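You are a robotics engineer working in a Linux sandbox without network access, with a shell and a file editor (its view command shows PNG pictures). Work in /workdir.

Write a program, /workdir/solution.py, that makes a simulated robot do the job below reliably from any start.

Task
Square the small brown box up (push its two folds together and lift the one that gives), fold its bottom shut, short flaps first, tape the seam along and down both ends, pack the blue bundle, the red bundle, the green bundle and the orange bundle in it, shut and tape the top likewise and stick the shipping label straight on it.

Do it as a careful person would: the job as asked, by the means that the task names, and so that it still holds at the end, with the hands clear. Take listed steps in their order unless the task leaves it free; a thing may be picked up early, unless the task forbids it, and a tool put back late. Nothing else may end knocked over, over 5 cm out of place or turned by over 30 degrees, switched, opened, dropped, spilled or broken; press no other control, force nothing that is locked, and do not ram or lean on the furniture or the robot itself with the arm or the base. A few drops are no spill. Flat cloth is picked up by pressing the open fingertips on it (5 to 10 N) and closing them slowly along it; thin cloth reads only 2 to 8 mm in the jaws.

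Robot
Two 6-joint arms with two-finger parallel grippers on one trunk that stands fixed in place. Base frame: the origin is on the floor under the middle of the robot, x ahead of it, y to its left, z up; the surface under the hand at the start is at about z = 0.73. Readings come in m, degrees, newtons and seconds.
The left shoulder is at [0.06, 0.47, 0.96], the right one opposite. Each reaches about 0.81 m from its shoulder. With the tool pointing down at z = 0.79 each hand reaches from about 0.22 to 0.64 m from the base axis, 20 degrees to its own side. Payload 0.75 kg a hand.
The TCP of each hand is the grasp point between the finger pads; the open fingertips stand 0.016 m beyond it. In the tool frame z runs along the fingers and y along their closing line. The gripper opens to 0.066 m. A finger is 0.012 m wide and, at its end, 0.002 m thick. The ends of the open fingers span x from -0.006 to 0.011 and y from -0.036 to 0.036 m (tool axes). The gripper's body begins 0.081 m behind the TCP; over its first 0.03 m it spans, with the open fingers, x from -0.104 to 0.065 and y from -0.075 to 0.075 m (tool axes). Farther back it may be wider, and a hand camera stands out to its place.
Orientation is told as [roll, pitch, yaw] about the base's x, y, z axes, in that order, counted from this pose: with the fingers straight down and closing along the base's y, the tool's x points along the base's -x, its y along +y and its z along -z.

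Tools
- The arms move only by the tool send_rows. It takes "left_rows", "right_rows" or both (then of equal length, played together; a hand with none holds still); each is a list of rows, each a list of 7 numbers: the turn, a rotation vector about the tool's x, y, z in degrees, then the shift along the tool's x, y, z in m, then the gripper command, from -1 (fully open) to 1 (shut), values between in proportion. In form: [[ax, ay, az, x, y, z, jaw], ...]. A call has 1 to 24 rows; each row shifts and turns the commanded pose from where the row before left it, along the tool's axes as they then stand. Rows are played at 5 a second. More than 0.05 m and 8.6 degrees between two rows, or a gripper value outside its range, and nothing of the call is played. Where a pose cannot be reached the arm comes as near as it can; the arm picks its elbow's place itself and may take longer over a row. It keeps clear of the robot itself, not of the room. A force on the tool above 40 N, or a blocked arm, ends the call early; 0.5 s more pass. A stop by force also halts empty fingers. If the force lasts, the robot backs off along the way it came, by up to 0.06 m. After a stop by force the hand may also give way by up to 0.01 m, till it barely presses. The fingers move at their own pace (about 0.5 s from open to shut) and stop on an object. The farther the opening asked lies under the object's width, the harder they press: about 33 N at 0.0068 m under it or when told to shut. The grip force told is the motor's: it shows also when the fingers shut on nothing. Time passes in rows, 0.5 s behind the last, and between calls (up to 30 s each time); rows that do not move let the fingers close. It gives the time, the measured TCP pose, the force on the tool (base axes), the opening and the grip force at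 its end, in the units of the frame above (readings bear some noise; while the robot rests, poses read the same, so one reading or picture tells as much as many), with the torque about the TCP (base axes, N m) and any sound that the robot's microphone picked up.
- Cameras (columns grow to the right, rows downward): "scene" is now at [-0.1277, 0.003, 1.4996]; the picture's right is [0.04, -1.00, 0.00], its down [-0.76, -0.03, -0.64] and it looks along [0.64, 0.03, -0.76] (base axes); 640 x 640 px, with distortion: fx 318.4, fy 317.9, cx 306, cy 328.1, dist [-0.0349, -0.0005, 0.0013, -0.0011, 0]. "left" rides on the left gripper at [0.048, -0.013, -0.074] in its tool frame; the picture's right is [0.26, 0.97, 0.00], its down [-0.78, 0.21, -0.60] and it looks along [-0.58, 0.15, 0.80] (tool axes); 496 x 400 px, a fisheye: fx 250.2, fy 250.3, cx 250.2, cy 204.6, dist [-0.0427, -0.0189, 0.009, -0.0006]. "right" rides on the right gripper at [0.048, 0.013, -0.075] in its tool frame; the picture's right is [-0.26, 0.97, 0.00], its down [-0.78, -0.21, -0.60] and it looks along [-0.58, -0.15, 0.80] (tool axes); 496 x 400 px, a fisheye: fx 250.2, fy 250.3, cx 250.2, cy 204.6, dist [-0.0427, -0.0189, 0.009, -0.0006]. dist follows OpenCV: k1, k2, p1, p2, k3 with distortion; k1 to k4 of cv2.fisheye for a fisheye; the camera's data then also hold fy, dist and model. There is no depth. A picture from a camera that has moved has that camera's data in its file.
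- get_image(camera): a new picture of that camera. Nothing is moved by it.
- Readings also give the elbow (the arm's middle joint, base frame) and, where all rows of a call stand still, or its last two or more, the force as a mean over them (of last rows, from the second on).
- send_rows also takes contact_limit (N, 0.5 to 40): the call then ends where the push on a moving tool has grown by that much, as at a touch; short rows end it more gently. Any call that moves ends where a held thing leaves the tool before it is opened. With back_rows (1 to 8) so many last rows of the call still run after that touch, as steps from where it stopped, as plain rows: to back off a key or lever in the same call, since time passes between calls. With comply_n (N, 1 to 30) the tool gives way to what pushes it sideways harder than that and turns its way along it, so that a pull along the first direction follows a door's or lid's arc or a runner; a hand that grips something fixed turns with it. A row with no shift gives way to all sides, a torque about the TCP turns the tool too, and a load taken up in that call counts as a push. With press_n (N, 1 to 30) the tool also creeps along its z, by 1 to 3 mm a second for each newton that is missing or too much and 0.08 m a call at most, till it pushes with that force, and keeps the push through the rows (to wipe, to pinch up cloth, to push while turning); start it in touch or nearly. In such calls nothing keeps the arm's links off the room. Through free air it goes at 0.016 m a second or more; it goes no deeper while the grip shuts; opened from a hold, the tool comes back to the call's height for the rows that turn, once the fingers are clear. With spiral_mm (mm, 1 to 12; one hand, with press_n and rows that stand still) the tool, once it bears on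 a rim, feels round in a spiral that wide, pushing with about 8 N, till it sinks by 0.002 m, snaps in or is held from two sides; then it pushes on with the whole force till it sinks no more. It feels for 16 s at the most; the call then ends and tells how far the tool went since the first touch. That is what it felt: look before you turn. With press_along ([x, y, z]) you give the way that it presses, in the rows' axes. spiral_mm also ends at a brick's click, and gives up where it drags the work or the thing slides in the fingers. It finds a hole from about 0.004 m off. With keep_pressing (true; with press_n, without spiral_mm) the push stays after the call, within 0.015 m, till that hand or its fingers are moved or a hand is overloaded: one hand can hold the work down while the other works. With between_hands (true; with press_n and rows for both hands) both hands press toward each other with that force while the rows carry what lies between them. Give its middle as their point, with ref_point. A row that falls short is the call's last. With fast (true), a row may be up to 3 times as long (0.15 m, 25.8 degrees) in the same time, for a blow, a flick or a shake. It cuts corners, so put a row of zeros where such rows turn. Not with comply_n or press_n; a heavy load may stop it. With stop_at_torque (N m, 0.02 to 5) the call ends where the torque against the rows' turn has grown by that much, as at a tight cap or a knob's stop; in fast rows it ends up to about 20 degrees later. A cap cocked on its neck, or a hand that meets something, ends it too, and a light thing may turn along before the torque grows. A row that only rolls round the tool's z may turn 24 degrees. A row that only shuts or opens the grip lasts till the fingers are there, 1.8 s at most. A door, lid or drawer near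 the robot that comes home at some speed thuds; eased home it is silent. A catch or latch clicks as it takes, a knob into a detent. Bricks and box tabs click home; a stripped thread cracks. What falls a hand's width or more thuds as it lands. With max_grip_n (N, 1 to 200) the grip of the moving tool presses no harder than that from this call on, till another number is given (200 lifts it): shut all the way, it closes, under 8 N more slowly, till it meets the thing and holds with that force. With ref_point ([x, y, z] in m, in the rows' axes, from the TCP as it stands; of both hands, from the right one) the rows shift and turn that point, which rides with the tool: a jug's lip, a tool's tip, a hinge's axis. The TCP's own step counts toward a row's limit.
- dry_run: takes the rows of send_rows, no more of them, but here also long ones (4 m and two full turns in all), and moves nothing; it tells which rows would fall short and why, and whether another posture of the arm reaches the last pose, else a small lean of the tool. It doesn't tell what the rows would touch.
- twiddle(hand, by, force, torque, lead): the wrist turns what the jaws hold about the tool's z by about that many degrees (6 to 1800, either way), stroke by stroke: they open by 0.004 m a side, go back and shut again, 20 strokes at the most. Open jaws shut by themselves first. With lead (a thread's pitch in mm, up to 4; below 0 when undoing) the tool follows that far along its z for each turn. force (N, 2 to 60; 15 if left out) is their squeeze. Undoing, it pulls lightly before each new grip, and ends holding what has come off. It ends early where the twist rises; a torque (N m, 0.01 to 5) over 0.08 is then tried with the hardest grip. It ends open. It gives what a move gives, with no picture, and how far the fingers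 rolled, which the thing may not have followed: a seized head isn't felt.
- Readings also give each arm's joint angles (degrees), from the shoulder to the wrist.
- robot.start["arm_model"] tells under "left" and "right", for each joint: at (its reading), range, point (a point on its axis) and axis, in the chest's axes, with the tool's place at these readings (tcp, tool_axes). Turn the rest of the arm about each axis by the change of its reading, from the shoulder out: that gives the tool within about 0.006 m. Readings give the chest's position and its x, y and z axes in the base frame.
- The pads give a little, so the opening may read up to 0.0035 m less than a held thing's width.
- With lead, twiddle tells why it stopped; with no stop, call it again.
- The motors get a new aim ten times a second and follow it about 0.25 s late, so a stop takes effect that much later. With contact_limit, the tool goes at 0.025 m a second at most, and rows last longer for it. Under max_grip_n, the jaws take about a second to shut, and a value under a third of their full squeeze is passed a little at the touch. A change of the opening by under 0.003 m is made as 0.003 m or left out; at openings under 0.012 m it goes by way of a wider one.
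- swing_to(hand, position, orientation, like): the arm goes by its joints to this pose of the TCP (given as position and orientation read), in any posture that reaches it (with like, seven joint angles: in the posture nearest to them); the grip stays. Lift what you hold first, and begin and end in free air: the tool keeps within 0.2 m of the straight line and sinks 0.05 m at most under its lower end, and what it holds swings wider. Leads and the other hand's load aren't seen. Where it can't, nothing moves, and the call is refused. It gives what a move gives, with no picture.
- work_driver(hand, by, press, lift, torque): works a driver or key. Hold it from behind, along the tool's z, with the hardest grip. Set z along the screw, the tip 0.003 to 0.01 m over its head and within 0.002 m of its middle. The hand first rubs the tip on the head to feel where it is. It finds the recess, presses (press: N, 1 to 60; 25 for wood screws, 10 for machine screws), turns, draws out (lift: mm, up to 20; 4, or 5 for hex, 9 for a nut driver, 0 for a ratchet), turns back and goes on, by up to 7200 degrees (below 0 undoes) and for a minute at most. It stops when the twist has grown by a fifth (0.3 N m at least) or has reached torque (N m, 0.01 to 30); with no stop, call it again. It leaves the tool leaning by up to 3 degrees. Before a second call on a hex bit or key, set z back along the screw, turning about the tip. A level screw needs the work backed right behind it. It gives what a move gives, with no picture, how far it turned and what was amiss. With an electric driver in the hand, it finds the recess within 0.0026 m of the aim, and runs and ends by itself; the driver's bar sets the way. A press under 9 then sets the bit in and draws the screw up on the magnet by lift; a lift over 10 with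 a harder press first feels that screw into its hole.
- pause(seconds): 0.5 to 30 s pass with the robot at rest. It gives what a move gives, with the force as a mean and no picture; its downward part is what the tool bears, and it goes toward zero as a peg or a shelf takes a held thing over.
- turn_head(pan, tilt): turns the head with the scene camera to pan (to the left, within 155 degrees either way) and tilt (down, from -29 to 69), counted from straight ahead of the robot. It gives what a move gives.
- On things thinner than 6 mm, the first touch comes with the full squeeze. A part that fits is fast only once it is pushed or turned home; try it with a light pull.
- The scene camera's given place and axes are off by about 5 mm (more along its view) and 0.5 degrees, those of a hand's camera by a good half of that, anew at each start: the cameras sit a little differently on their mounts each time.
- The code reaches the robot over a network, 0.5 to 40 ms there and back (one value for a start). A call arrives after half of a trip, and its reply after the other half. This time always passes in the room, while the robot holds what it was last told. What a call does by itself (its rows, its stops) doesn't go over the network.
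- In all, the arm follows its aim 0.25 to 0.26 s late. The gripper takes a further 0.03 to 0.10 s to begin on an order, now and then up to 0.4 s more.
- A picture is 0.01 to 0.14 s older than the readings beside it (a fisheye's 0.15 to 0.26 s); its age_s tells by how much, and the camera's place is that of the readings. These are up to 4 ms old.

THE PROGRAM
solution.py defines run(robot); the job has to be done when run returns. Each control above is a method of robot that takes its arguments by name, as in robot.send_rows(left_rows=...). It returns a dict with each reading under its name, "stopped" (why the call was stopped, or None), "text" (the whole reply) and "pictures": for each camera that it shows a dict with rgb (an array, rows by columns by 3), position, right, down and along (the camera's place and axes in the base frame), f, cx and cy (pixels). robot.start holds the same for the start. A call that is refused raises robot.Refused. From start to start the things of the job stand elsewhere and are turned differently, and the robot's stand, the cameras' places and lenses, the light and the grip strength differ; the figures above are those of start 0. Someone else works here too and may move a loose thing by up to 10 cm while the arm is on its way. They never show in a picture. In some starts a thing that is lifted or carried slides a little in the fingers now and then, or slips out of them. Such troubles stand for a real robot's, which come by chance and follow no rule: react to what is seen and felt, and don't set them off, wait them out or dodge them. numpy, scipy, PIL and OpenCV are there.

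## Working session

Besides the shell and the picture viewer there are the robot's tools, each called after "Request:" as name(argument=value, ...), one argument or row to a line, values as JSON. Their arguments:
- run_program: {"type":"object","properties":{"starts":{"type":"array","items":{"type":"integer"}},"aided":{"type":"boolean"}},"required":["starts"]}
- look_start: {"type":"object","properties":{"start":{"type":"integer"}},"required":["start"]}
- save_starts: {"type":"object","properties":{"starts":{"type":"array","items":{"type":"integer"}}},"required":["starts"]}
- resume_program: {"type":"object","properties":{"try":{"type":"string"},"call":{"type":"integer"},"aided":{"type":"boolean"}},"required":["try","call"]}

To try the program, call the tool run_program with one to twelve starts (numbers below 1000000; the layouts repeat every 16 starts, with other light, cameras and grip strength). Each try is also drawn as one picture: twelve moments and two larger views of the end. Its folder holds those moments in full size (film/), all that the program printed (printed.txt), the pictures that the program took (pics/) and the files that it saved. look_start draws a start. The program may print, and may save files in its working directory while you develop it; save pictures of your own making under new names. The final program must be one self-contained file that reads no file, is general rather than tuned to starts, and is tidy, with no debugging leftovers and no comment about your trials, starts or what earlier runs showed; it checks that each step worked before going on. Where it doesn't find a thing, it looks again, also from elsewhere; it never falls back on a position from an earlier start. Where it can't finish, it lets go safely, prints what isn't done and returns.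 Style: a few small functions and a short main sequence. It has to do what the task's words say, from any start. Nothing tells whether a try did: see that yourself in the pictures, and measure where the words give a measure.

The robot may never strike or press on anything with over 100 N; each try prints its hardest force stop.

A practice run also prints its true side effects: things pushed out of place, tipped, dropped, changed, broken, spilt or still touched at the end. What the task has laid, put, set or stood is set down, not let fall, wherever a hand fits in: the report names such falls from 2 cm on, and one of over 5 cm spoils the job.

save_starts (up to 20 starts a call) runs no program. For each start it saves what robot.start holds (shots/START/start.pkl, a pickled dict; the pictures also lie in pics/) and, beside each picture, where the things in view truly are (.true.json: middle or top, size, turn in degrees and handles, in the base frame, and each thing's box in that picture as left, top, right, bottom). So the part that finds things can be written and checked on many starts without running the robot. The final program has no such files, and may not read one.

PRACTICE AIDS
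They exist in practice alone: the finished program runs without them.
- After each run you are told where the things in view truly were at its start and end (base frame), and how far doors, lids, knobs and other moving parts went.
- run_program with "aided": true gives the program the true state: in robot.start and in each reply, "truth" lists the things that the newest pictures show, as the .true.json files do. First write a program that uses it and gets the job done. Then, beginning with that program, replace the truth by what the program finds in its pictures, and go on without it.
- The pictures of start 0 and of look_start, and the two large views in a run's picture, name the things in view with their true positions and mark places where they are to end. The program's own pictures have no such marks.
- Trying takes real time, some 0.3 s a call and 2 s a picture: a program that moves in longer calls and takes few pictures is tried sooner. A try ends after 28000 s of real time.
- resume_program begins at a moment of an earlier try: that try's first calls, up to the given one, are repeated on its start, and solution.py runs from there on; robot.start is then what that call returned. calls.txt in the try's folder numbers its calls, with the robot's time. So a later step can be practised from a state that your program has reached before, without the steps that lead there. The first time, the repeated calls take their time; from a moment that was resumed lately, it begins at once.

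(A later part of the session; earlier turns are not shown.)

```bash
cd /workdir; cat dev/vision.py dev/find.py
```

```text
def ramp(value, low, high):
    return np.clip((value - low) / (high - low), 0, 1)


def warm(r, g, b):
    hue = (g - b) / np.maximum(r - b, 1)
    return (r - b) / (r + 120) * ramp(hue, 0.15, 0.3) * ramp(hue, 1.3, 1.05) * (1 + ramp(g, 225, 255))


LIKENESS = {
    "card": lambda r, g, b: ramp(warm(r, g, b), 0.08, 0.36),
    "orange": lambda r, g, b: ramp(warm(r, g, b), 0.2, 0.48),
    "red": lambda r, g, b: ramp((r - 2 * g + b) / (r + 20), 0.05, 0.45) * (r > b),
    "green": lambda r, g, b: ramp((g - r) / (g + 20), -0.03, 0.2) * (g > b),
    "blue": lambda r, g, b: ramp((b - r) / (b + 20), 0.0, 0.35),
    "white": lambda r, g, b: ramp(cv2.morphologyEx(b, cv2.MORPH_CLOSE, np.ones((5, 5))), 80, 255),
}


class View:
    """A picture with its camera."""

    def __init__(self, name, shot):
        self.name, self.fisheye, self.dist = name, shot["model"] == "fisheye", np.array(shot["dist"], float)
        self.tone, self.maps = cv2.GaussianBlur(shot["rgb"].astype(np.float32), (0, 0), 0.7), {}
        self.focus, self.centre = np.array([shot["f"], shot["fy"]]), np.array([shot["cx"], shot["cy"]])
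        self.T = pose(shot["position"], aim(shot["along"], x=shot["right"]))

    def like(self, colour):
        if colour not in self.maps:
            self.maps[colour] = LIKENESS[colour](*cv2.split(self.tone + 1)).astype(np.float32)
        return self.maps[colour]

    def pixels(self, points, T=None):
        c, k = at(inv(self.T if T is None else T), points), self.dist
        x, y, off = c[..., 0], c[..., 1], np.hypot(c[..., 0], c[..., 1]) + 1e-12
        if self.fisheye:
            t = np.minimum(np.arctan2(off, c[..., 2]), 1.45)
            s = t * np.polyval([*k[3::-1], 1], t * t) / off
            return np.stack([x * s, y * s], -1) * self.focus + self.centre
        u, v = np.array([x, y]) / np.maximum(c[..., 2], 0.5 * off)
        r = u * u + v * v
        s = np.polyval([k[4], k[1], k[0], 1], r) + 2 * (k[2] * v + k[3] * u)
        return np.stack([u * s + k[3] * r, v * s + k[2] * r], -1) * self.focus + self.centre

    def sample(self, image, points):
        return sample(image, self.pixels(points))


def sample(image, pixels):
    """The image's values at these places; naught outside of it."""
    flat = pixels.reshape(-1, 2).astype(np.float32)
    grid = np.vstack([flat, np.zeros((-len(flat) % 512, 2), np.float32)]).reshape(-1, 512, 2)
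    out = cv2.remap(image, grid, None, cv2.INTER_LINEAR).reshape((-1,) + image.shape[2:])
    return out[:len(flat)].reshape(pixels.shape[:-1] + image.shape[2:])


def placed(T, blocks):
    """Shapes are lists of blocks, each a pose and three half sizes."""
    return [(T @ B, half) for B, half in blocks]


def depths(blocks, eye, rays):
    """How far each ray goes till it meets a block."""
    nearest = np.full(len(rays), np.inf)
    for B, half in blocks:
        o, d = at(inv(B), eye), rays @ B[:3, :3] + 1e-12
        middle, reach = (-o / d).T, np.abs(half / d).T
        enter, leave = (middle - reach).max(axis=0), (middle + reach).min(axis=0)
        nearest = np.where((enter < leave) & (enter > 0), np.minimum(nearest, enter), nearest)
    return nearest


def spots(blocks, index, local):
    T = np.array([B for B, _ in blocks])[index]
    return np.einsum("nij,nj->ni", T[:, :3, :3], local) + T[:, :3, 3]


def ribs(blocks, step):
    """Points along the blocks' edges: the block, the place in it, and the edge's direction."""
    index, local, run = [], [], []
    for i, (B, half) in enumerate(blocks):
        for axis in range(3):
            count = int(2 * half[axis] / step + 0.5)
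            if count:
                local.append(np.roll(corners((np.arange(count) + 0.5) * 2 / count - 1, (-1, 1), (-1, 1)), axis, axis=1) * half)
                index += [i] * 4 * count
                run += [B[:3, axis]] * 4 * count
    return np.array(index), np.vstack(local), np.array(run)


def outline(blocks, eye, step=0.01):
    """The points of the blocks' outline as seen from the eye, each with the direction out of it."""
    index, local, run = ribs(blocks, step)
    rays = spots(blocks, index, local) - eye
    far = np.linalg.norm(rays, axis=1)
    rays, side = rays / far[:, None], np.cross(run, rays)
    side /= np.linalg.norm(side, axis=1, keepdims=True) + 1e-9
    a, b = (depths(blocks, eye, rays + k * side) for k in (3e-4, -3e-4))
    side *= np.where(np.isinf(a), 1, -1)[:, None]
    keep = (np.isinf(a) != np.isinf(b)) & (np.abs(np.minimum(a, b) - far) < 0.01)
    keep[keep] = np.isinf(depths(blocks, eye, (rays + 0.015 * side)[keep]))
    return index[keep], local[keep], side[keep]


def edges(view, T, colour, blocks, reach):
    """Where, within reach (pixels) of the blocks' outline, the picture steps from the thing's colour to another."""
    index, local, side = outline(blocks, T[:3, 3])
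    if not len(index):
        return (index, local, local[:, :2], local[:, :2]), 0
    points = spots(blocks, index, local)
    px = view.pixels(points, T)
    normal = view.pixels(points + 0.001 * side, T) - px
    normal /= np.linalg.norm(normal, axis=1, keepdims=True) + 1e-9
    offsets = np.arange(-reach - 5, reach + 5.1, 0.5)
    line = px[:, None] + offsets[:, None] * normal[:, None]
    like, tone = sample(view.like(colour), line), sample(view.tone, line)
    step = convolve1d(like, np.r_[-np.ones(8), 0, np.ones(8)] / 8, axis=1)
    change = np.linalg.norm(np.gradient(tone, axis=1), axis=2)
    score = np.maximum(step, 0) * change * np.exp(-(offsets / reach) ** 2)
    rows, k = np.arange(len(px)), score[:, 10:-10].argmax(axis=1) + 10
    around = k[:, None] + np.arange(-4, 5)
    weights = change[rows[:, None], around] ** 2 + 1e-9
    target = px + normal * ((offsets[around] * weights).sum(axis=1) / weights.sum(axis=1))[:, None]
    inner, outer = tone[rows, k - 7].max(axis=1), tone[rows, k + 7].max(axis=1)
    shown = (inner > 45) & ((outer > (10 if colour == "white" else 0.6 * inner)) | (np.ptp(tone[rows, k + 7], axis=1) > 10 + 0.3 * outer))
    keep = shown & (step[rows, k] > 0.15)
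    return (index[keep], local[keep], normal[keep], target[keep]), shown.sum()


def fit(model, spread, views, reaches, cameras=None):
    """Adjusts a model's numbers till the outlines of its colours lie on the pictures' edges; also tells what share of them does."""
    names, count = sorted({view.name for view in views}), len(spread)
    p = guess = np.r_[np.zeros(count), [0.4] * len(names)]
    spread = np.r_[spread, [0.5] * len(names)]

    def sights(p):
        parts, places = model(p[:count]), cameras(p[:count]) if cameras else [view.T for view in views]
        return [(view, T, *part) for view, T in zip(views, places) for part in parts.items()]

    def misses(p):
        bleed = dict(zip(names, p[count:]))
        return np.concatenate([((view.pixels(spots(blocks, index, local), T) - target) * normal).sum(axis=1) - bleed[view.name]
                               for (view, T, _, blocks), (index, local, normal, target) in zip(sights(p), found)])
    for reach in reaches:
        found, shown = zip(*(edges(*sight, reach) for sight in sights(p)))
        r = misses(p)
        J = np.column_stack([(misses(p + 0.01 * d) - r) / 0.01 for d in np.diag(spread)])
        for _ in range(3):
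            w = 1 / (1 + (4 * r / reach) ** 2) / (0.5 * reach) ** 2
            p = p - spread * np.linalg.solve(J.T @ (w[:, None] * J) + np.eye(len(p)), J.T @ (w * r) + (p - guess) / spread)
            r = misses(p)
    slack = np.concatenate([np.full(len(index), 2.0 if view.fisheye else 1.0) for (view, *_), (index, *_) in zip(sights(p), found)])
    return p[:count], np.exp(-(r / slack) ** 2).sum() / max(sum(shown), 25)


def slid(T, x, y, turn):
    """T, shifted on the table and turned about the upright through it."""
    return pose(T[:3, 3] + [x, y, 0], rot(Z, turn) @ T[:3, :3])


def search(view, colour, blocks, T, reach, turn, step):
    """Where near T, on a grid, the blocks' outline parts their colour from the rest best."""
    ticks = np.arange(-int(reach / step), int(reach / step) + 1) * step
    shifts, like, best = corners(ticks, ticks, 0), cv2.blur(view.like(colour), (3, 3)), (-np.inf, T)
    for angle in np.arange(-turn, turn + 1, 6):
        shape = placed(slid(T, 0, 0, angle), blocks)
        index, local, side = outline(shape, view.T[:3, 3], step=2.5 * step)
        points = spots(shape, index, local) + shifts[:, None]
        score = np.tanh(5 * (view.sample(like, points - step * side) - view.sample(like, points + step * side))).mean(axis=1)
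        if score.max() > best[0]:
            best = score.max(), slid(T, *shifts[score.argmax(), :2], angle)
    return best[1]


def place_of(views, colour, blocks, T, reach, turn, step):
    """The pose of a thing that rests on the table near T, and how well it fits."""
    T = search(views[0], colour, blocks, T, reach, turn, step)
    p, share = fit(lambda p: {colour: placed(slid(T, *p), blocks)}, [0.02, 0.02, 8], views, (8, 5, 3, 2))
    return slid(T, *p), share


TABLE, CARD, FLAP = 0.73, 0.0035, 0.082
HALF, HINGE = np.array([0.11, 0.0825]), (0.057, 0.061)
SHORT, LONG = 0, 1
LID, FOLD = HINGE[LONG] + CARD / 2, HALF.sum()
BUNDLE = np.array([0.147, 0.037, 0.1])
COLOURS = ("blue", "red", "green", "orange")
LABEL = [(pose(), np.array([0.057, 0.038, 0.0003]))]
FEEDER = [(pose([0.028, 0, -0.0375]), np.array([0.061, 0.06, 0.0375]))] + LABEL
HANDLE = [(pose([-0.088, -0.017, 0.002]), np.array([0.065, *half])) for half in ((0.0105, 0.011), (0.0055, 0.016))]
HUB, ROLL = ([(pose([0.04, 0.011, z], rot(Z, a)), np.array([r, 0.177 * r, half])) for a in range(0, 180, 20)]
             for z, r, half in ((0.025, 0.036, 0.001), (0, 0.054, 0.024)))
GUN = HANDLE + [(pose([0.04, 0.01, 0]), np.array([0.052, 0.052, 0.029])), (pose([0.075, -0.035, 0]), np.array([0.079, 0.028, 0.029]))]
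SURVEY = np.array([[-4, -29, 142, 64, 60, 48], [54, 11, 88, 0, 49, -30], [76, 22, 70, -24, 94, 33], [8, 31, 57, 30, 107, -42], PARKED], float)
OVER_BUNDLES = np.array([[-11, -2, 100, 30, 79, -102], [30, 23, 65, -9, 95, -60], [49, 36, 43, -27, 113, 128], PARKED], float)


def panels(opening, upper, lower):
    """The box's walls and flaps as blocks in its own frame."""
    slant, blocks = rot(Z, opening) @ X, []
    for i, (kind, side) in enumerate(((SHORT, 1), (SHORT, -1), (LONG, 1), (LONG, -1))):
        run, centre = ((slant, HALF[0] * X), (-X, HALF[1] * slant))[kind]
        R = aim(Z, y=side * np.cross(run, Z))
        middle = side * centre + R[:, 1] * CARD / 2
        blocks.append((pose(middle, R), np.array([HALF[1 - kind], CARD / 2, HINGE[kind]])))
        for end, flaps in ((1, upper), (-1, lower)):
            F = R @ rot(X, end * flaps[i])
            blocks.append((pose(middle + end * (HINGE[kind] * Z + FLAP / 2 * F[:, 2]), F), np.array([HALF[1 - kind] - 0.002, CARD / 2, FLAP / 2])))
    return blocks


class Box:
    """The box at rest on the table: the angle between its walls and those of its flaps, in the order +x, -x, +y, -y.

    Its x runs along the seam to the left, its z through the upper end, which faces the robot while the box lies."""

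    def __init__(self, T, opening=90.0, upper=(0,) * 4, lower=(0,) * 4):
        self.opening, self.upper, self.lower = opening, np.array(upper, float), np.array(lower, float)
        self.shape = panels(opening, self.upper, self.lower)
        self.T = shifted(T, (TABLE - min(B[2, 3] - np.abs(B[2, :3]) @ half for B, half in placed(T, self.shape))) * Z)
        self.blocks = placed(self.T, self.shape)

    def but(self, **changes):
        return Box(**{"T": self.T, "opening": self.opening, "upper": self.upper, "lower": self.lower, **changes})


def lying(x, y, az=90):
    return pose([x, y, TABLE], rot(Z, az) @ rot(X, -90))


def look(rig, *cameras):
    rig.call("pause", seconds=0.5)
    views = [View(name, rig.call("get_image", camera=name)["pictures"][name]) for name in cameras]
    for view in views:
        if view.name in HANDS:
            view.q = rig.joints(view.name)
            view.T = rig.pose(view.name) @ rig.mount.setdefault(view.name, inv(rig.reading(view.name)) @ view.T)
        else:
            view.T = rig.mount.setdefault(view.name, view.T)
    return views


def survey(rig, h, stations):
    arm, views = rig.arm[h], []
    for q in stations:
        rig.travel(h, arm.solve(arm.aloft(arm.true(q)), q))
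        views += look(rig, h)
    return views


def twist(v):
    return pose(v[:3], turned(np.radians(v[3:])))


def find_box(views, box, reach=0.12, turn=24):
    """The box as it is seen round about where it is thought to be, and what share of its outline fits."""
    def adjusted(T):
        def changed(p):
            return Box(slid(T, *p[:3]), box.opening + p[3], box.upper + p[4:], box.lower)
        spread = [0.02, 0.02, 8] + [1e-3 if box.opening < 5 else 5] * 5
        p, share = fit(lambda p: {"card": changed(p).blocks}, spread, views, (8, 5, 3, 2))
        return changed(p), share
    return max(map(adjusted, (box.T, search(views[0], "card", box.shape, box.T, reach, turn, 0.012))), key=lambda found: found[1])


def calibrate(rig, views, box):
    """Finds the joints' offsets and the cameras' places from pictures of the flat box, and corrects the views."""
    def settings(p):
        return {"scene": (None, rig.mount["scene"] @ twist(p[3:9])), "left": (p[9:15], rig.mount["left"] @ twist(p[15:21])),
                "right": (p[21:27], rig.mount["right"] @ twist(p[27:33]))}

    def cameras(p):
        now = settings(p)
        return [links(v.name, v.q + now[v.name][0])[2] @ now[v.name][1] if v.name in HANDS else now[v.name][1] for v in views]
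    spread = [0.02, 0.02, 4] + [0.004, 0.004, 0.007, 0.5, 0.5, 0.5] + 2 * [1.5, 0.6, 0.6, 4, 3, 4, 0.003, 0.003, 0.003, 0.3, 0.3, 0.3]
    p, share = fit(lambda p: {"card": placed(slid(box.T, *p[:3]), box.shape)}, spread, views, (30, 20, 10, 5, 3, 2), cameras)
    print('   calibrated', round(share, 2))
    require(share >= 0.55, "the flat box was not found")
    for view, T in zip(views, cameras(p)):
        view.T = T
    for name, (offset, mount) in settings(p).items():
        rig.mount[name] = mount
        if name in HANDS:
            rig.arm[name].correct(offset)
    return box.but(T=slid(box.T, *p[:3]))


def plan(z, cell):
    """A level grid over the table's left half."""
    x, y = np.meshgrid(np.arange(0.15, 0.85, cell), np.arange(-0.1, 0.7, cell), indexing="ij")
    return np.dstack([x, y, np.full(x.shape, z)])


def table_corner(view):
    """The x of the table's near edge and the y of its left edge."""
    grid = plan(TABLE, 0.004)
    grey = view.sample(view.tone[..., 1], grid)
    top = grey > 0.72 * np.percentile(grey[20:, :120], 70)
    near = grid[np.argmax(top[:, 40:125], axis=0), 0, 0]
    left = grid[0, -1 - np.argmax(top[45:160, ::-1], axis=1), 1]
    return np.median(near), np.median(left)


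def wires(views):
    """How much of the bindings' fine dark pattern the views show at the height of the bundles' tops."""
    grid, found, told = plan(TABLE + BUNDLE[2], 0.002), 0, 0.1
    for view in views:
        tone = view.sample(view.tone, grid)
        grey = tone.max(axis=2)
        paper = cv2.morphologyEx(grey, cv2.MORPH_CLOSE, np.ones((5, 5)))
        seen = view.sample(cv2.erode(cv2.dilate(view.tone.max(axis=2), np.ones((9, 9))), np.ones((13, 13))), grid) > 80
        trust = seen * ((view.T[2, 3] - grid[..., 2]) / np.linalg.norm(grid - view.T[:3, 3], axis=2)) ** 3
        found = found + trust * ramp((paper - grey) / (paper + 20), 0.01, 0.12) * ramp(tone.min(axis=2) / (grey + 1), 0.65, 0.8) * (paper > 90)
        told = told + trust
    return (found / told).astype(np.float32)


def frame(half, step):
    """Points just inside of a rectangle and just outside of it."""
    ticks = np.array([[a, b] for t in np.linspace(-0.85, 0.85, 5) for a, b in ((t, 1), (t, -1), (1, t), (-1, t))])
    return np.array([ticks * (half - step), ticks * (half + step)])


def likely_bundles(views, pattern, middle, reach, turns, step):
    """For each colour the best score on a grid of poses, and that pose."""
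    ticks = np.arange(-reach, reach + step / 2, step)
    places, pattern = middle + corners(ticks, ticks, 0), cv2.GaussianBlur(pattern, (0, 0), step / 0.004)
    colours = [np.dstack([view.like(colour) for colour in COLOURS]) for view in views]
    face = np.insert(frame(BUNDLE[::2] / 2, max(step, 0.004)), 1, 0, axis=2)
    rows, rim = corners(np.linspace(-0.07, 0.07, 15), (-0.012, 0, 0.012), 0), np.insert(frame(BUNDLE[:2] / 2, 0.003 + step / 2)[1], 2, 0, axis=1)
    scores = []
    for R in (rot(Z, turn) for turn in turns):
        on, off = (sample(pattern, ((places[:, None] + p @ R.T)[..., 1::-1] - [-0.1, 0.15]) / 0.002).mean(axis=1) for p in (rows, rim))
        covers = 0
        for view, like in zip(views, colours):
            near = places + np.sign((view.T[:3, 3] - places) @ R[:, 1])[:, None] * R[:, 1] * BUNDLE[1] / 2
            covers = covers + np.tanh(3 * -np.diff(view.sample(like, near[:, None, None] + face @ R.T), axis=1)[:, 0]).mean(axis=1)
        scores.append((0.15 + on - 0.7 * off)[:, None] * np.maximum(covers / len(views) + 0.05, 0))
    best = [np.unravel_index(s.argmax(), s.shape) + (s.max(),) for s in np.moveaxis(scores, 2, 0)]
    return {colour: (pose(places[j], rot(Z, turns[i])), score) for colour, (i, j, score) in zip(COLOURS, best)}


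def bundle_near(views, pattern, colour, T):
    for reach, turn, step in ((0.02, 3, 0.004), (0.0045, 1, 0.0015)):
        T, score = likely_bundles(views, pattern, T[:3, 3], reach, heading(T) + turn * np.arange(-4, 5), step)[colour]
    return T, score


def find_bundles(views, colours):
    """The poses of these bundles, where they stand on the table, each with its score."""
    pattern = wires(views)
    rough = likely_bundles(views, pattern, np.array([0.5, 0.3, TABLE + BUNDLE[2] / 2]), 0.3, np.arange(0, 180, 12), 0.012)
    return {colour: bundle_near(views, pattern, colour, rough[colour][0]) for colour in colours}


def find_label(views, near=None):
    """The label on its feeder; its x points from the free end to the other."""
    return place_of(views, "white", LABEL, *((pose([0.48, -0.32, 0.805]), 0.2, 42) if near is None else (near, 0.12, 24)), 0.008)


def find_gun(views, near=None):
    return place_of(views, "red", HANDLE + HUB, *((pose([0.46, -0.45, 0.759]), 0.2, 60) if near is None else (near, 0.12, 30)), 0.008)
```

```bash
cd /workdir; cat dev/s1.py
```

```text
def tip(p, R, aside=0.0):
    """The tool with the end of its fingers at p; with aside, of the finger that stands so far along its y."""
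    return pose(np.asarray(p, float) - R @ [0.003, aside, 0.016], R)


def leaning(toward, deg):
    """The fingers' direction when the hand leans this far from upright toward a level direction."""
    return -unit(toward) * np.sin(np.radians(deg)) - Z * np.cos(np.radians(deg))


def jaw_for(opening):
    return float(np.clip(1 - opening / 0.033, -1, 1))


def near(A, B, shift, turn):
    return np.all(np.less(gap(A, B), [shift, turn]))


def easiest(h, ways, enough=14):
    """The first of these ways that leaves the arm's joints enough room, or else the roomiest."""
    tried = []
    for way in ways:
        tried.append((branch(h, way)[0], way))
        if tried[-1][0] >= enough:
            break
    return max(tried, key=lambda t: t[0])[1]


def park(rig, *hands):
    for h in hands or HANDS:
        rig.travel(h, PARKED)


def rise(rig, height, *hands):
    rig.relax(*hands)
    rig.move(speed=0.08, **{h: rig.arm[h].drawn_in(shifted(rig.goal(h), height * Z)) for h in hands})


def seek(rig, what, finder, **stations):
    """What the finder sees in the scene picture or, failing that, in the hands' pictures from these stations as well."""
    found, share = finder(look(rig, "scene"))
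    if what != 'box': print('   seek', what, round(share, 2))
    if share < 0.5:
        views = [view for h, postures in stations.items() for view in survey(rig, h, postures)] + look(rig, "scene")
        found, share = max((finder(views[i:] + views[:i]) for i in range(len(views))), key=lambda found: found[1])
    require(share >= 0.35, f"the {what} was not found")
    return found


def expect(seen, **changes):
    """Notes a state in which the box may be found next."""
    seen.likely.append(seen.box.but(**changes))


def locate(rig, seen):
    """Finds the box, as it was or in one of the states expected."""
    def finder(views):
        found = [find_box(views, box) for box in [seen.box] + seen.likely]
        print('   locate', rig.n, [(round(float(s), 2), round(b.opening), b.upper.round().astype(int).tolist()) for b, s in found])
        return max(found, key=lambda found: found[1])
    park(rig)
    seen.box, seen.likely = seek(rig, "box", finder, left=SURVEY[::4], right=SURVEY[::4]), []
    for arm in rig.arm.values():
        arm.clear = max(0.965, rim(seen.box.blocks)[:, 2].max() + 0.03)
    return seen.box


def reach_for_box(rig, seen, planner):
    """Brings the hands to the beginning of their ways round the box; anew if it is moved meanwhile."""
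    for _ in range(3):
        ways = planner(seen.box.T)
        for h, way in ways.items():
            rig.enter(h, way)
        rig.settle(*ways)
        box, share = find_box(look(rig, "scene"), seen.box)
        if share < 0.5 or near(box.T, seen.box.T, 0.008, 4):
            return ways
        locate(rig, seen)
    raise Failed("the box does not stay in its place")


def take_bearings(rig, seen):
    """Calibrates arms and cameras on the flat box and finds the things of the job."""
    for h in HANDS:
        rig.swing(h, PARKED)
    rig.grip(left=-1, right=-1)
    rig.call("turn_head", pan=0, tilt=52)
    views = look(rig, "scene")
    seen.box = find_box(views, seen.box, 0.2, 42)[0]
    views += survey(rig, "left", SURVEY) + survey(rig, "right", SURVEY)
    require(near(find_box(look(rig, "scene"), seen.box)[0].T, seen.box.T, 0.003, 1), "the box was moved")
    seen.box, seen.table = calibrate(rig, views, seen.box), table_corner(views[0])
    seen.label, seen.gun = seek(rig, "label", find_label, right=SURVEY), seek(rig, "tape gun", find_gun, right=SURVEY)
    survey_bundles(rig, seen, COLOURS, views[1:1 + len(SURVEY)])


def survey_bundles(rig, seen, colours, views=()):
    views = [*views, *survey(rig, "left", OVER_BUNDLES), *look(rig, "scene")]
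    found = find_bundles(views, colours)
    print('   bundles', rig.n, {c: round(float(s), 3) for c, (T, s) in found.items()})
    for colour, (T, score) in found.items():
        require(score > 0.02, f"the {colour} bundle was not found")
        seen.bundles[colour] = T


def rim(blocks):
    return spots(blocks, *ribs(blocks, 0.025)[:2])


def spacing(points, blocks):
    """The least level distance from the points to upright blocks; below naught inside of one."""
    least = np.full(points.shape[:-2], 1.0)
    for B, half in blocks:
        d = np.abs(at(inv(B), points)[..., :2]) - half[:2]
        least = np.minimum(least, (np.linalg.norm(np.maximum(d, 0), axis=-1) + np.minimum(d.max(axis=-1), 0)).min(axis=-1))
    return least


def level(T):
    """An upright frame on the table under the box, with y along the box's x."""
    return pose([*T[:2, 3], TABLE], rot(Z, heading(T) - 90))


BUNDLE_GRIP = pose([-0.008, 0, 0.05], aim(leaning(X, 14), x=X))


def grasp_way(T):
    """The left hand's way down on a standing bundle; for a far one the hand leans toward its shoulder."""
    def way(turn, roll):
        B = slid(T, 0, 0, turn)
        G = B @ BUNDLE_GRIP
        G = pose(G[:3, 3], rot(B[:3, 0], roll * np.sign(B[:3, 1] @ (T[:3, 3] - shoulder("left")))) @ G[:3, :3])
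        return [G @ pose([0, 0, -0.06]), G, shifted(G, 0.03 * Z)]
    turns = sorted((0, 180), key=lambda turn: slid(T, 0, 0, turn)[:3, 0] @ (T[:3, 3] - shoulder("left") + 0.2 * Y))
    return easiest("left", (way(turn, roll) for roll in (0, 8, 16, 24) for turn in turns))


def take_bundle(rig, seen, colour):
    """Grips a bundle from above."""
    for _ in range(3):
        rig.grip(left=jaw_for(0.06))
        way = grasp_way(seen.bundles[colour])
        rig.enter("left", way)
        views = look(rig, "left", "scene")
        T, score = bundle_near(views, wires(views), colour, seen.bundles[colour])
        if score > 0.02 and near(T, seen.bundles[colour], 0.015, 8):
            rig.settle("left")
            rig.move(speed=0.06, left=way[1])
            rig.grip(left=1)
            if 0.031 < rig.opening("left") < 0.044:
                return note_bundle(rig, seen.bundles[colour], inv(seen.bundles[colour]) @ way[1])
            release(rig, "left")
        survey_bundles(rig, seen, list(seen.bundles))
    raise Failed(f"the {colour} bundle could not be taken")


def note_bundle(rig, home, grip):
    rig.arm["left"].held = at(inv(grip), rim([(pose(), BUNDLE / 2)]))
    rig.arm["left"].home = [shifted(home, height * Z) @ grip for height in (0.03, 0)]
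    return grip


def release(rig, h):
    """Opens the hand by a little and draws it back."""
    rig.relax(h)
    rig.grip(**{h: jaw_for(rig.opening(h) + 0.014)})
    rig.arm[h].held, rig.arm[h].home = np.zeros((0, 3)), None
    back = rig.goal(h) @ pose(-0.04 * Z)
    rig.move(speed=0.06, **{h: rig.arm[h].drawn_in(back if clear_of_trunk(back) else shifted(rig.goal(h), 0.04 * Z))})


def put_back(rig, h):
    """Sets what the hand carries down where it was taken."""
    way = rig.arm[h].home
    rig.enter(h, way)
    rig.move(speed=0.1, **{h: way[-2]})
    rig.settle(h)
    rig.move(speed=0.04, **{h: shifted(way[-1], -0.002 * Z)})
    release(rig, h)


def free_spot(seen, colour, kept_clear):
    """The nearest free place for a bundle, and how high it has to be lifted on the straight way there."""
    T, (front, left) = seen.bundles[colour], seen.table
    others = [(B, BUNDLE / 2) for name, B in seen.bundles.items() if name != colour]
    shifts, spots = corners(np.arange(0.28, 0.63, 0.01), np.arange(0.1, left - 0.03, 0.01), T[2, 3]) - T[:3, 3], []
    for turn in (0, 15, -15, 30, -30, 60, -60, 90):
        way = [rim([(slid(T, 0, 0, s * turn), BUNDLE * [0.5, 0.5, 0.1])]) + s * shifts[:, None] for s in np.linspace(0, 1, 6)]
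        room = [spacing(points, others + [(level(seen.box.T), [0.143, FOLD])]) for points in way]
        lifts = np.where(np.min(room, axis=0) < min(room[0][0] - 0.001, 0.012), 0.12, 0.008)
        lack = np.sum(np.maximum([0.032 - spacing(way[-1], others), 0.015 - room[-1], 0.003 - spacing(way[-1], kept_clear),
                                  front - 0.02 - way[-1][..., 0].min(axis=1), way[-1][..., 1].max(axis=1) - left - 0.02,
                                  np.linalg.norm((T[:3, 3] + shifts - shoulder("left"))[:, :2], axis=1) - 0.56], 0), axis=0)
        cost = np.linalg.norm(shifts, axis=1) + abs(turn) / 1000 + 2 * lifts + 50 * lack
        spots.append((cost.min(), slid(T, *shifts[cost.argmin(), :2], turn), lifts[cost.argmin()]))
    return min(spots, key=lambda spot: spot[0])[1:]


def move_aside(rig, seen, colour, kept_clear):
    if near(free_spot(seen, colour, kept_clear)[0], seen.bundles[colour], 0.005, 5):
        return
    take_bundle(rig, seen, colour)
    T, (goal, lift) = seen.bundles[colour], free_spot(seen, colour, kept_clear)
    grip = slid(pose(), 0, 0, 180 * (rig.goal("left")[:3, 0] @ T[:3, 0] < 0)) @ BUNDLE_GRIP
    way = [shifted(G, lift * Z) for G in (rig.goal("left"), goal @ grip)]
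    rig.arm["left"].load = 2.5 * Z
    rig.move(speed=0.08, left=[way[0], rig.arm["left"].drawn_in(blend(*way, 0.5)), way[1]])
    rig.settle("left")
    rig.relax("left")
    seen.bundles[colour] = goal
    rig.move(speed=0.05, left=goal @ grip)
    release(rig, "left")


HOOK = -0.025


def squaring_room(T):
    """The room that the flat box and the hands at its folds need."""
    return placed(level(T), [(pose(), [0.155, FOLD + 0.012]), (pose([0, FOLD, 0]), [0.1, 0.103]), (pose([HOOK + 0.005, 0.03, 0]), [0.04, FOLD + 0.105])])


def drag(rig, seen, goal):
    """Slides the flat box over the table under the fingertips."""
    def planner(T):
        holds = {h: tip([0, -0.1 * SIDE[h], 0.011], rot(X, 12 * SIDE[h]) @ DOWN) for h in HANDS}
        places = [shifted(level(T), 0.05 * Z)] + [blend(level(T), level(goal), s) for s in (0, 0.5, 1)]
        return {h: [P @ holds[h] for P in places] for h in HANDS}
    rig.grip(left=1, right=1)
    ways = reach_for_box(rig, seen, planner)
    for h, way in ways.items():
        rig.arm[h].load = -5 * Z
    rig.move(speed=0.05, **{h: way[1] for h, way in ways.items()})
    for h, way in ways.items():
        rig.arm[h].load = -5 * Z + 2 * unit(way[3][:3, 3] - way[1][:3, 3])
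    rig.move(**{h: way[1] for h, way in ways.items()})
    rig.move(speed=0.05, spin=15, **{h: way[2:] for h, way in ways.items()})
    rise(rig, 0.05, *HANDS)


def make_room(rig, seen):
    """Sets bundles aside and slides the flat box till the hands have room at both folds."""
    for _ in range(5):
        feeder = rim(placed(seen.label, FEEDER))
        goal = next(T for T in (lying(0.4, y) for y in np.arange(-0.08, 0.3, 0.005)) if spacing(feeder, squaring_room(T)) > 0.008)
        room = squaring_room(goal) + [(pose([0.4, 0, 0]), [0.2, 0.17])]
        for colour in sorted(seen.bundles, key=lambda colour: -seen.bundles[colour][1, 3]):
            if spacing(rim([(seen.bundles[colour], BUNDLE / 2)]), room) < 0:
                move_aside(rig, seen, colour, room)
        if near(level(locate(rig, seen).T), level(goal), 0.01, 2.5):
            return
        drag(rig, seen, goal)
    raise Failed("no room could be made round the box")


OPENING = ((0, 12, 28), (0, 25, 28), (2, 25, 28), (6, 25, 28), (11, 23, 28), (16, 21, 28), (22, 18, 28), (30, 14, 28), (40, 10, 28),
           (50, 7, 30), (60, 5, 34), (70, 4, 39), (80, 3, 42))


def at_folds(flat, angle, heights, roll=28, spare=0.0):
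    """The left hand's shut tips against the fold that stays down, the right hand's outer pad on the one that rises."""
    cos, last, sin = *np.cos(np.radians([angle, min(angle, 80)])), np.sin(np.radians(angle))
    left = [HOOK, FOLD - 2 * HALF[1] * (1 - last) + spare, heights["left"] + 0.008 * sin]
    right = [HOOK, 2 * HALF[1] * (last - cos) - FOLD - spare, heights["right"] + 2 * HALF[1] * sin]
    return {"left": flat @ tip(left, rot(X, -roll) @ DOWN, -0.002), "right": flat @ tip(right, rot(X, 14) @ DOWN, -0.033)}


def lift_fold(rig, flat, heights, steps):
    """Pushes the folds together while the right one is led along its arc; tells how far apart they are then."""
    for angle, force, roll in steps:
        for h in HANDS:
            rig.arm[h].load = force * SIDE[h] * flat[:3, :3] @ rot(X, -0.4 * angle) @ Y
        rig.move(speed=0.03, **at_folds(flat, angle, heights, roll))
    return np.linalg.norm(at(rig.pose("left"), [0, -0.002, 0.016]) - at(rig.pose("right"), [0, -0.033, 0.016]))


def hook_folds(rig, seen, height):
    """Feels for the table beside the folds and sets the fingers against them; tells the heights to work at."""
    def beside(T, z):
        return at_folds(level(T), 0, dict.fromkeys(HANDS, z), spare=0.01)
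    rig.grip(left=1, right=-1)
    reach_for_box(rig, seen, lambda T: {h: [beside(T, z)[h] for z in (0.04, 0)] for h in HANDS})
    rig.move(speed=0.03, **beside(seen.box.T, -0.005))
    heights = {h: rig.pose(h)[2, 3] - T[2, 3] + (height if h == "right" else -0.001) for h, T in beside(seen.box.T, 0).items()}
    rig.move(speed=0.03, **at_folds(level(seen.box.T), 0, heights, spare=0.006))
    rig.settle("right", within=0.001)
    rig.move(speed=0.02, **at_folds(level(seen.box.T), 0, heights, spare=-0.002))
    return heights


def square_up(rig, seen):
    """Pushes the folds together, lifts the one that gives and bends the box past square, so that it stays open."""
    if seen.box.opening > 60:
        return
    for height in (0.0108, 0.012, 0.0095, 0.013):
        make_room(rig, seen)
        heights, flat = hook_folds(rig, seen, height), level(seen.box.T)
        if 0.012 < lift_fold(rig, flat, heights, OPENING[:2]) - lift_fold(rig, flat, heights, OPENING[2:9]) < 0.045:
            break
        lift_fold(rig, flat, heights, [(angle, 8, roll) for angle, _, roll in OPENING[8::-2]])
        rig.relax(*HANDS)
        rig.move(speed=0.04, **at_folds(flat, 0, heights, spare=0.012))
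    else:
        raise Failed("the box does not open")
    expect(seen, T=shifted(seen.box.T, flat[:3, 1] * (2 * HALF[1] * np.cos(np.radians(80)) - HALF[1])), opening=90)
    lift_fold(rig, flat, heights, OPENING[9:])
    rig.relax(*HANDS)
    heights["right"] -= 0.021
    shear = [at_folds(flat, angle, heights)["right"] for angle in (82, 90, 100, 110, 120, 130)]
    rig.move(speed=0.03, right=shear[0])
    rig.move(speed=0.04, left=shifted(rig.goal("left"), 0.025 * Y + 0.005 * Z))
    park(rig, "left")
    rig.move(speed=0.05, right=shear[1:])
    rig.call("pause", seconds=8)
    rig.move(speed=0.05, right=shear[:0:-1])
    rise(rig, 0.05, "right")
    require(locate(rig, seen).opening > 60, "the box does not stay open")
```

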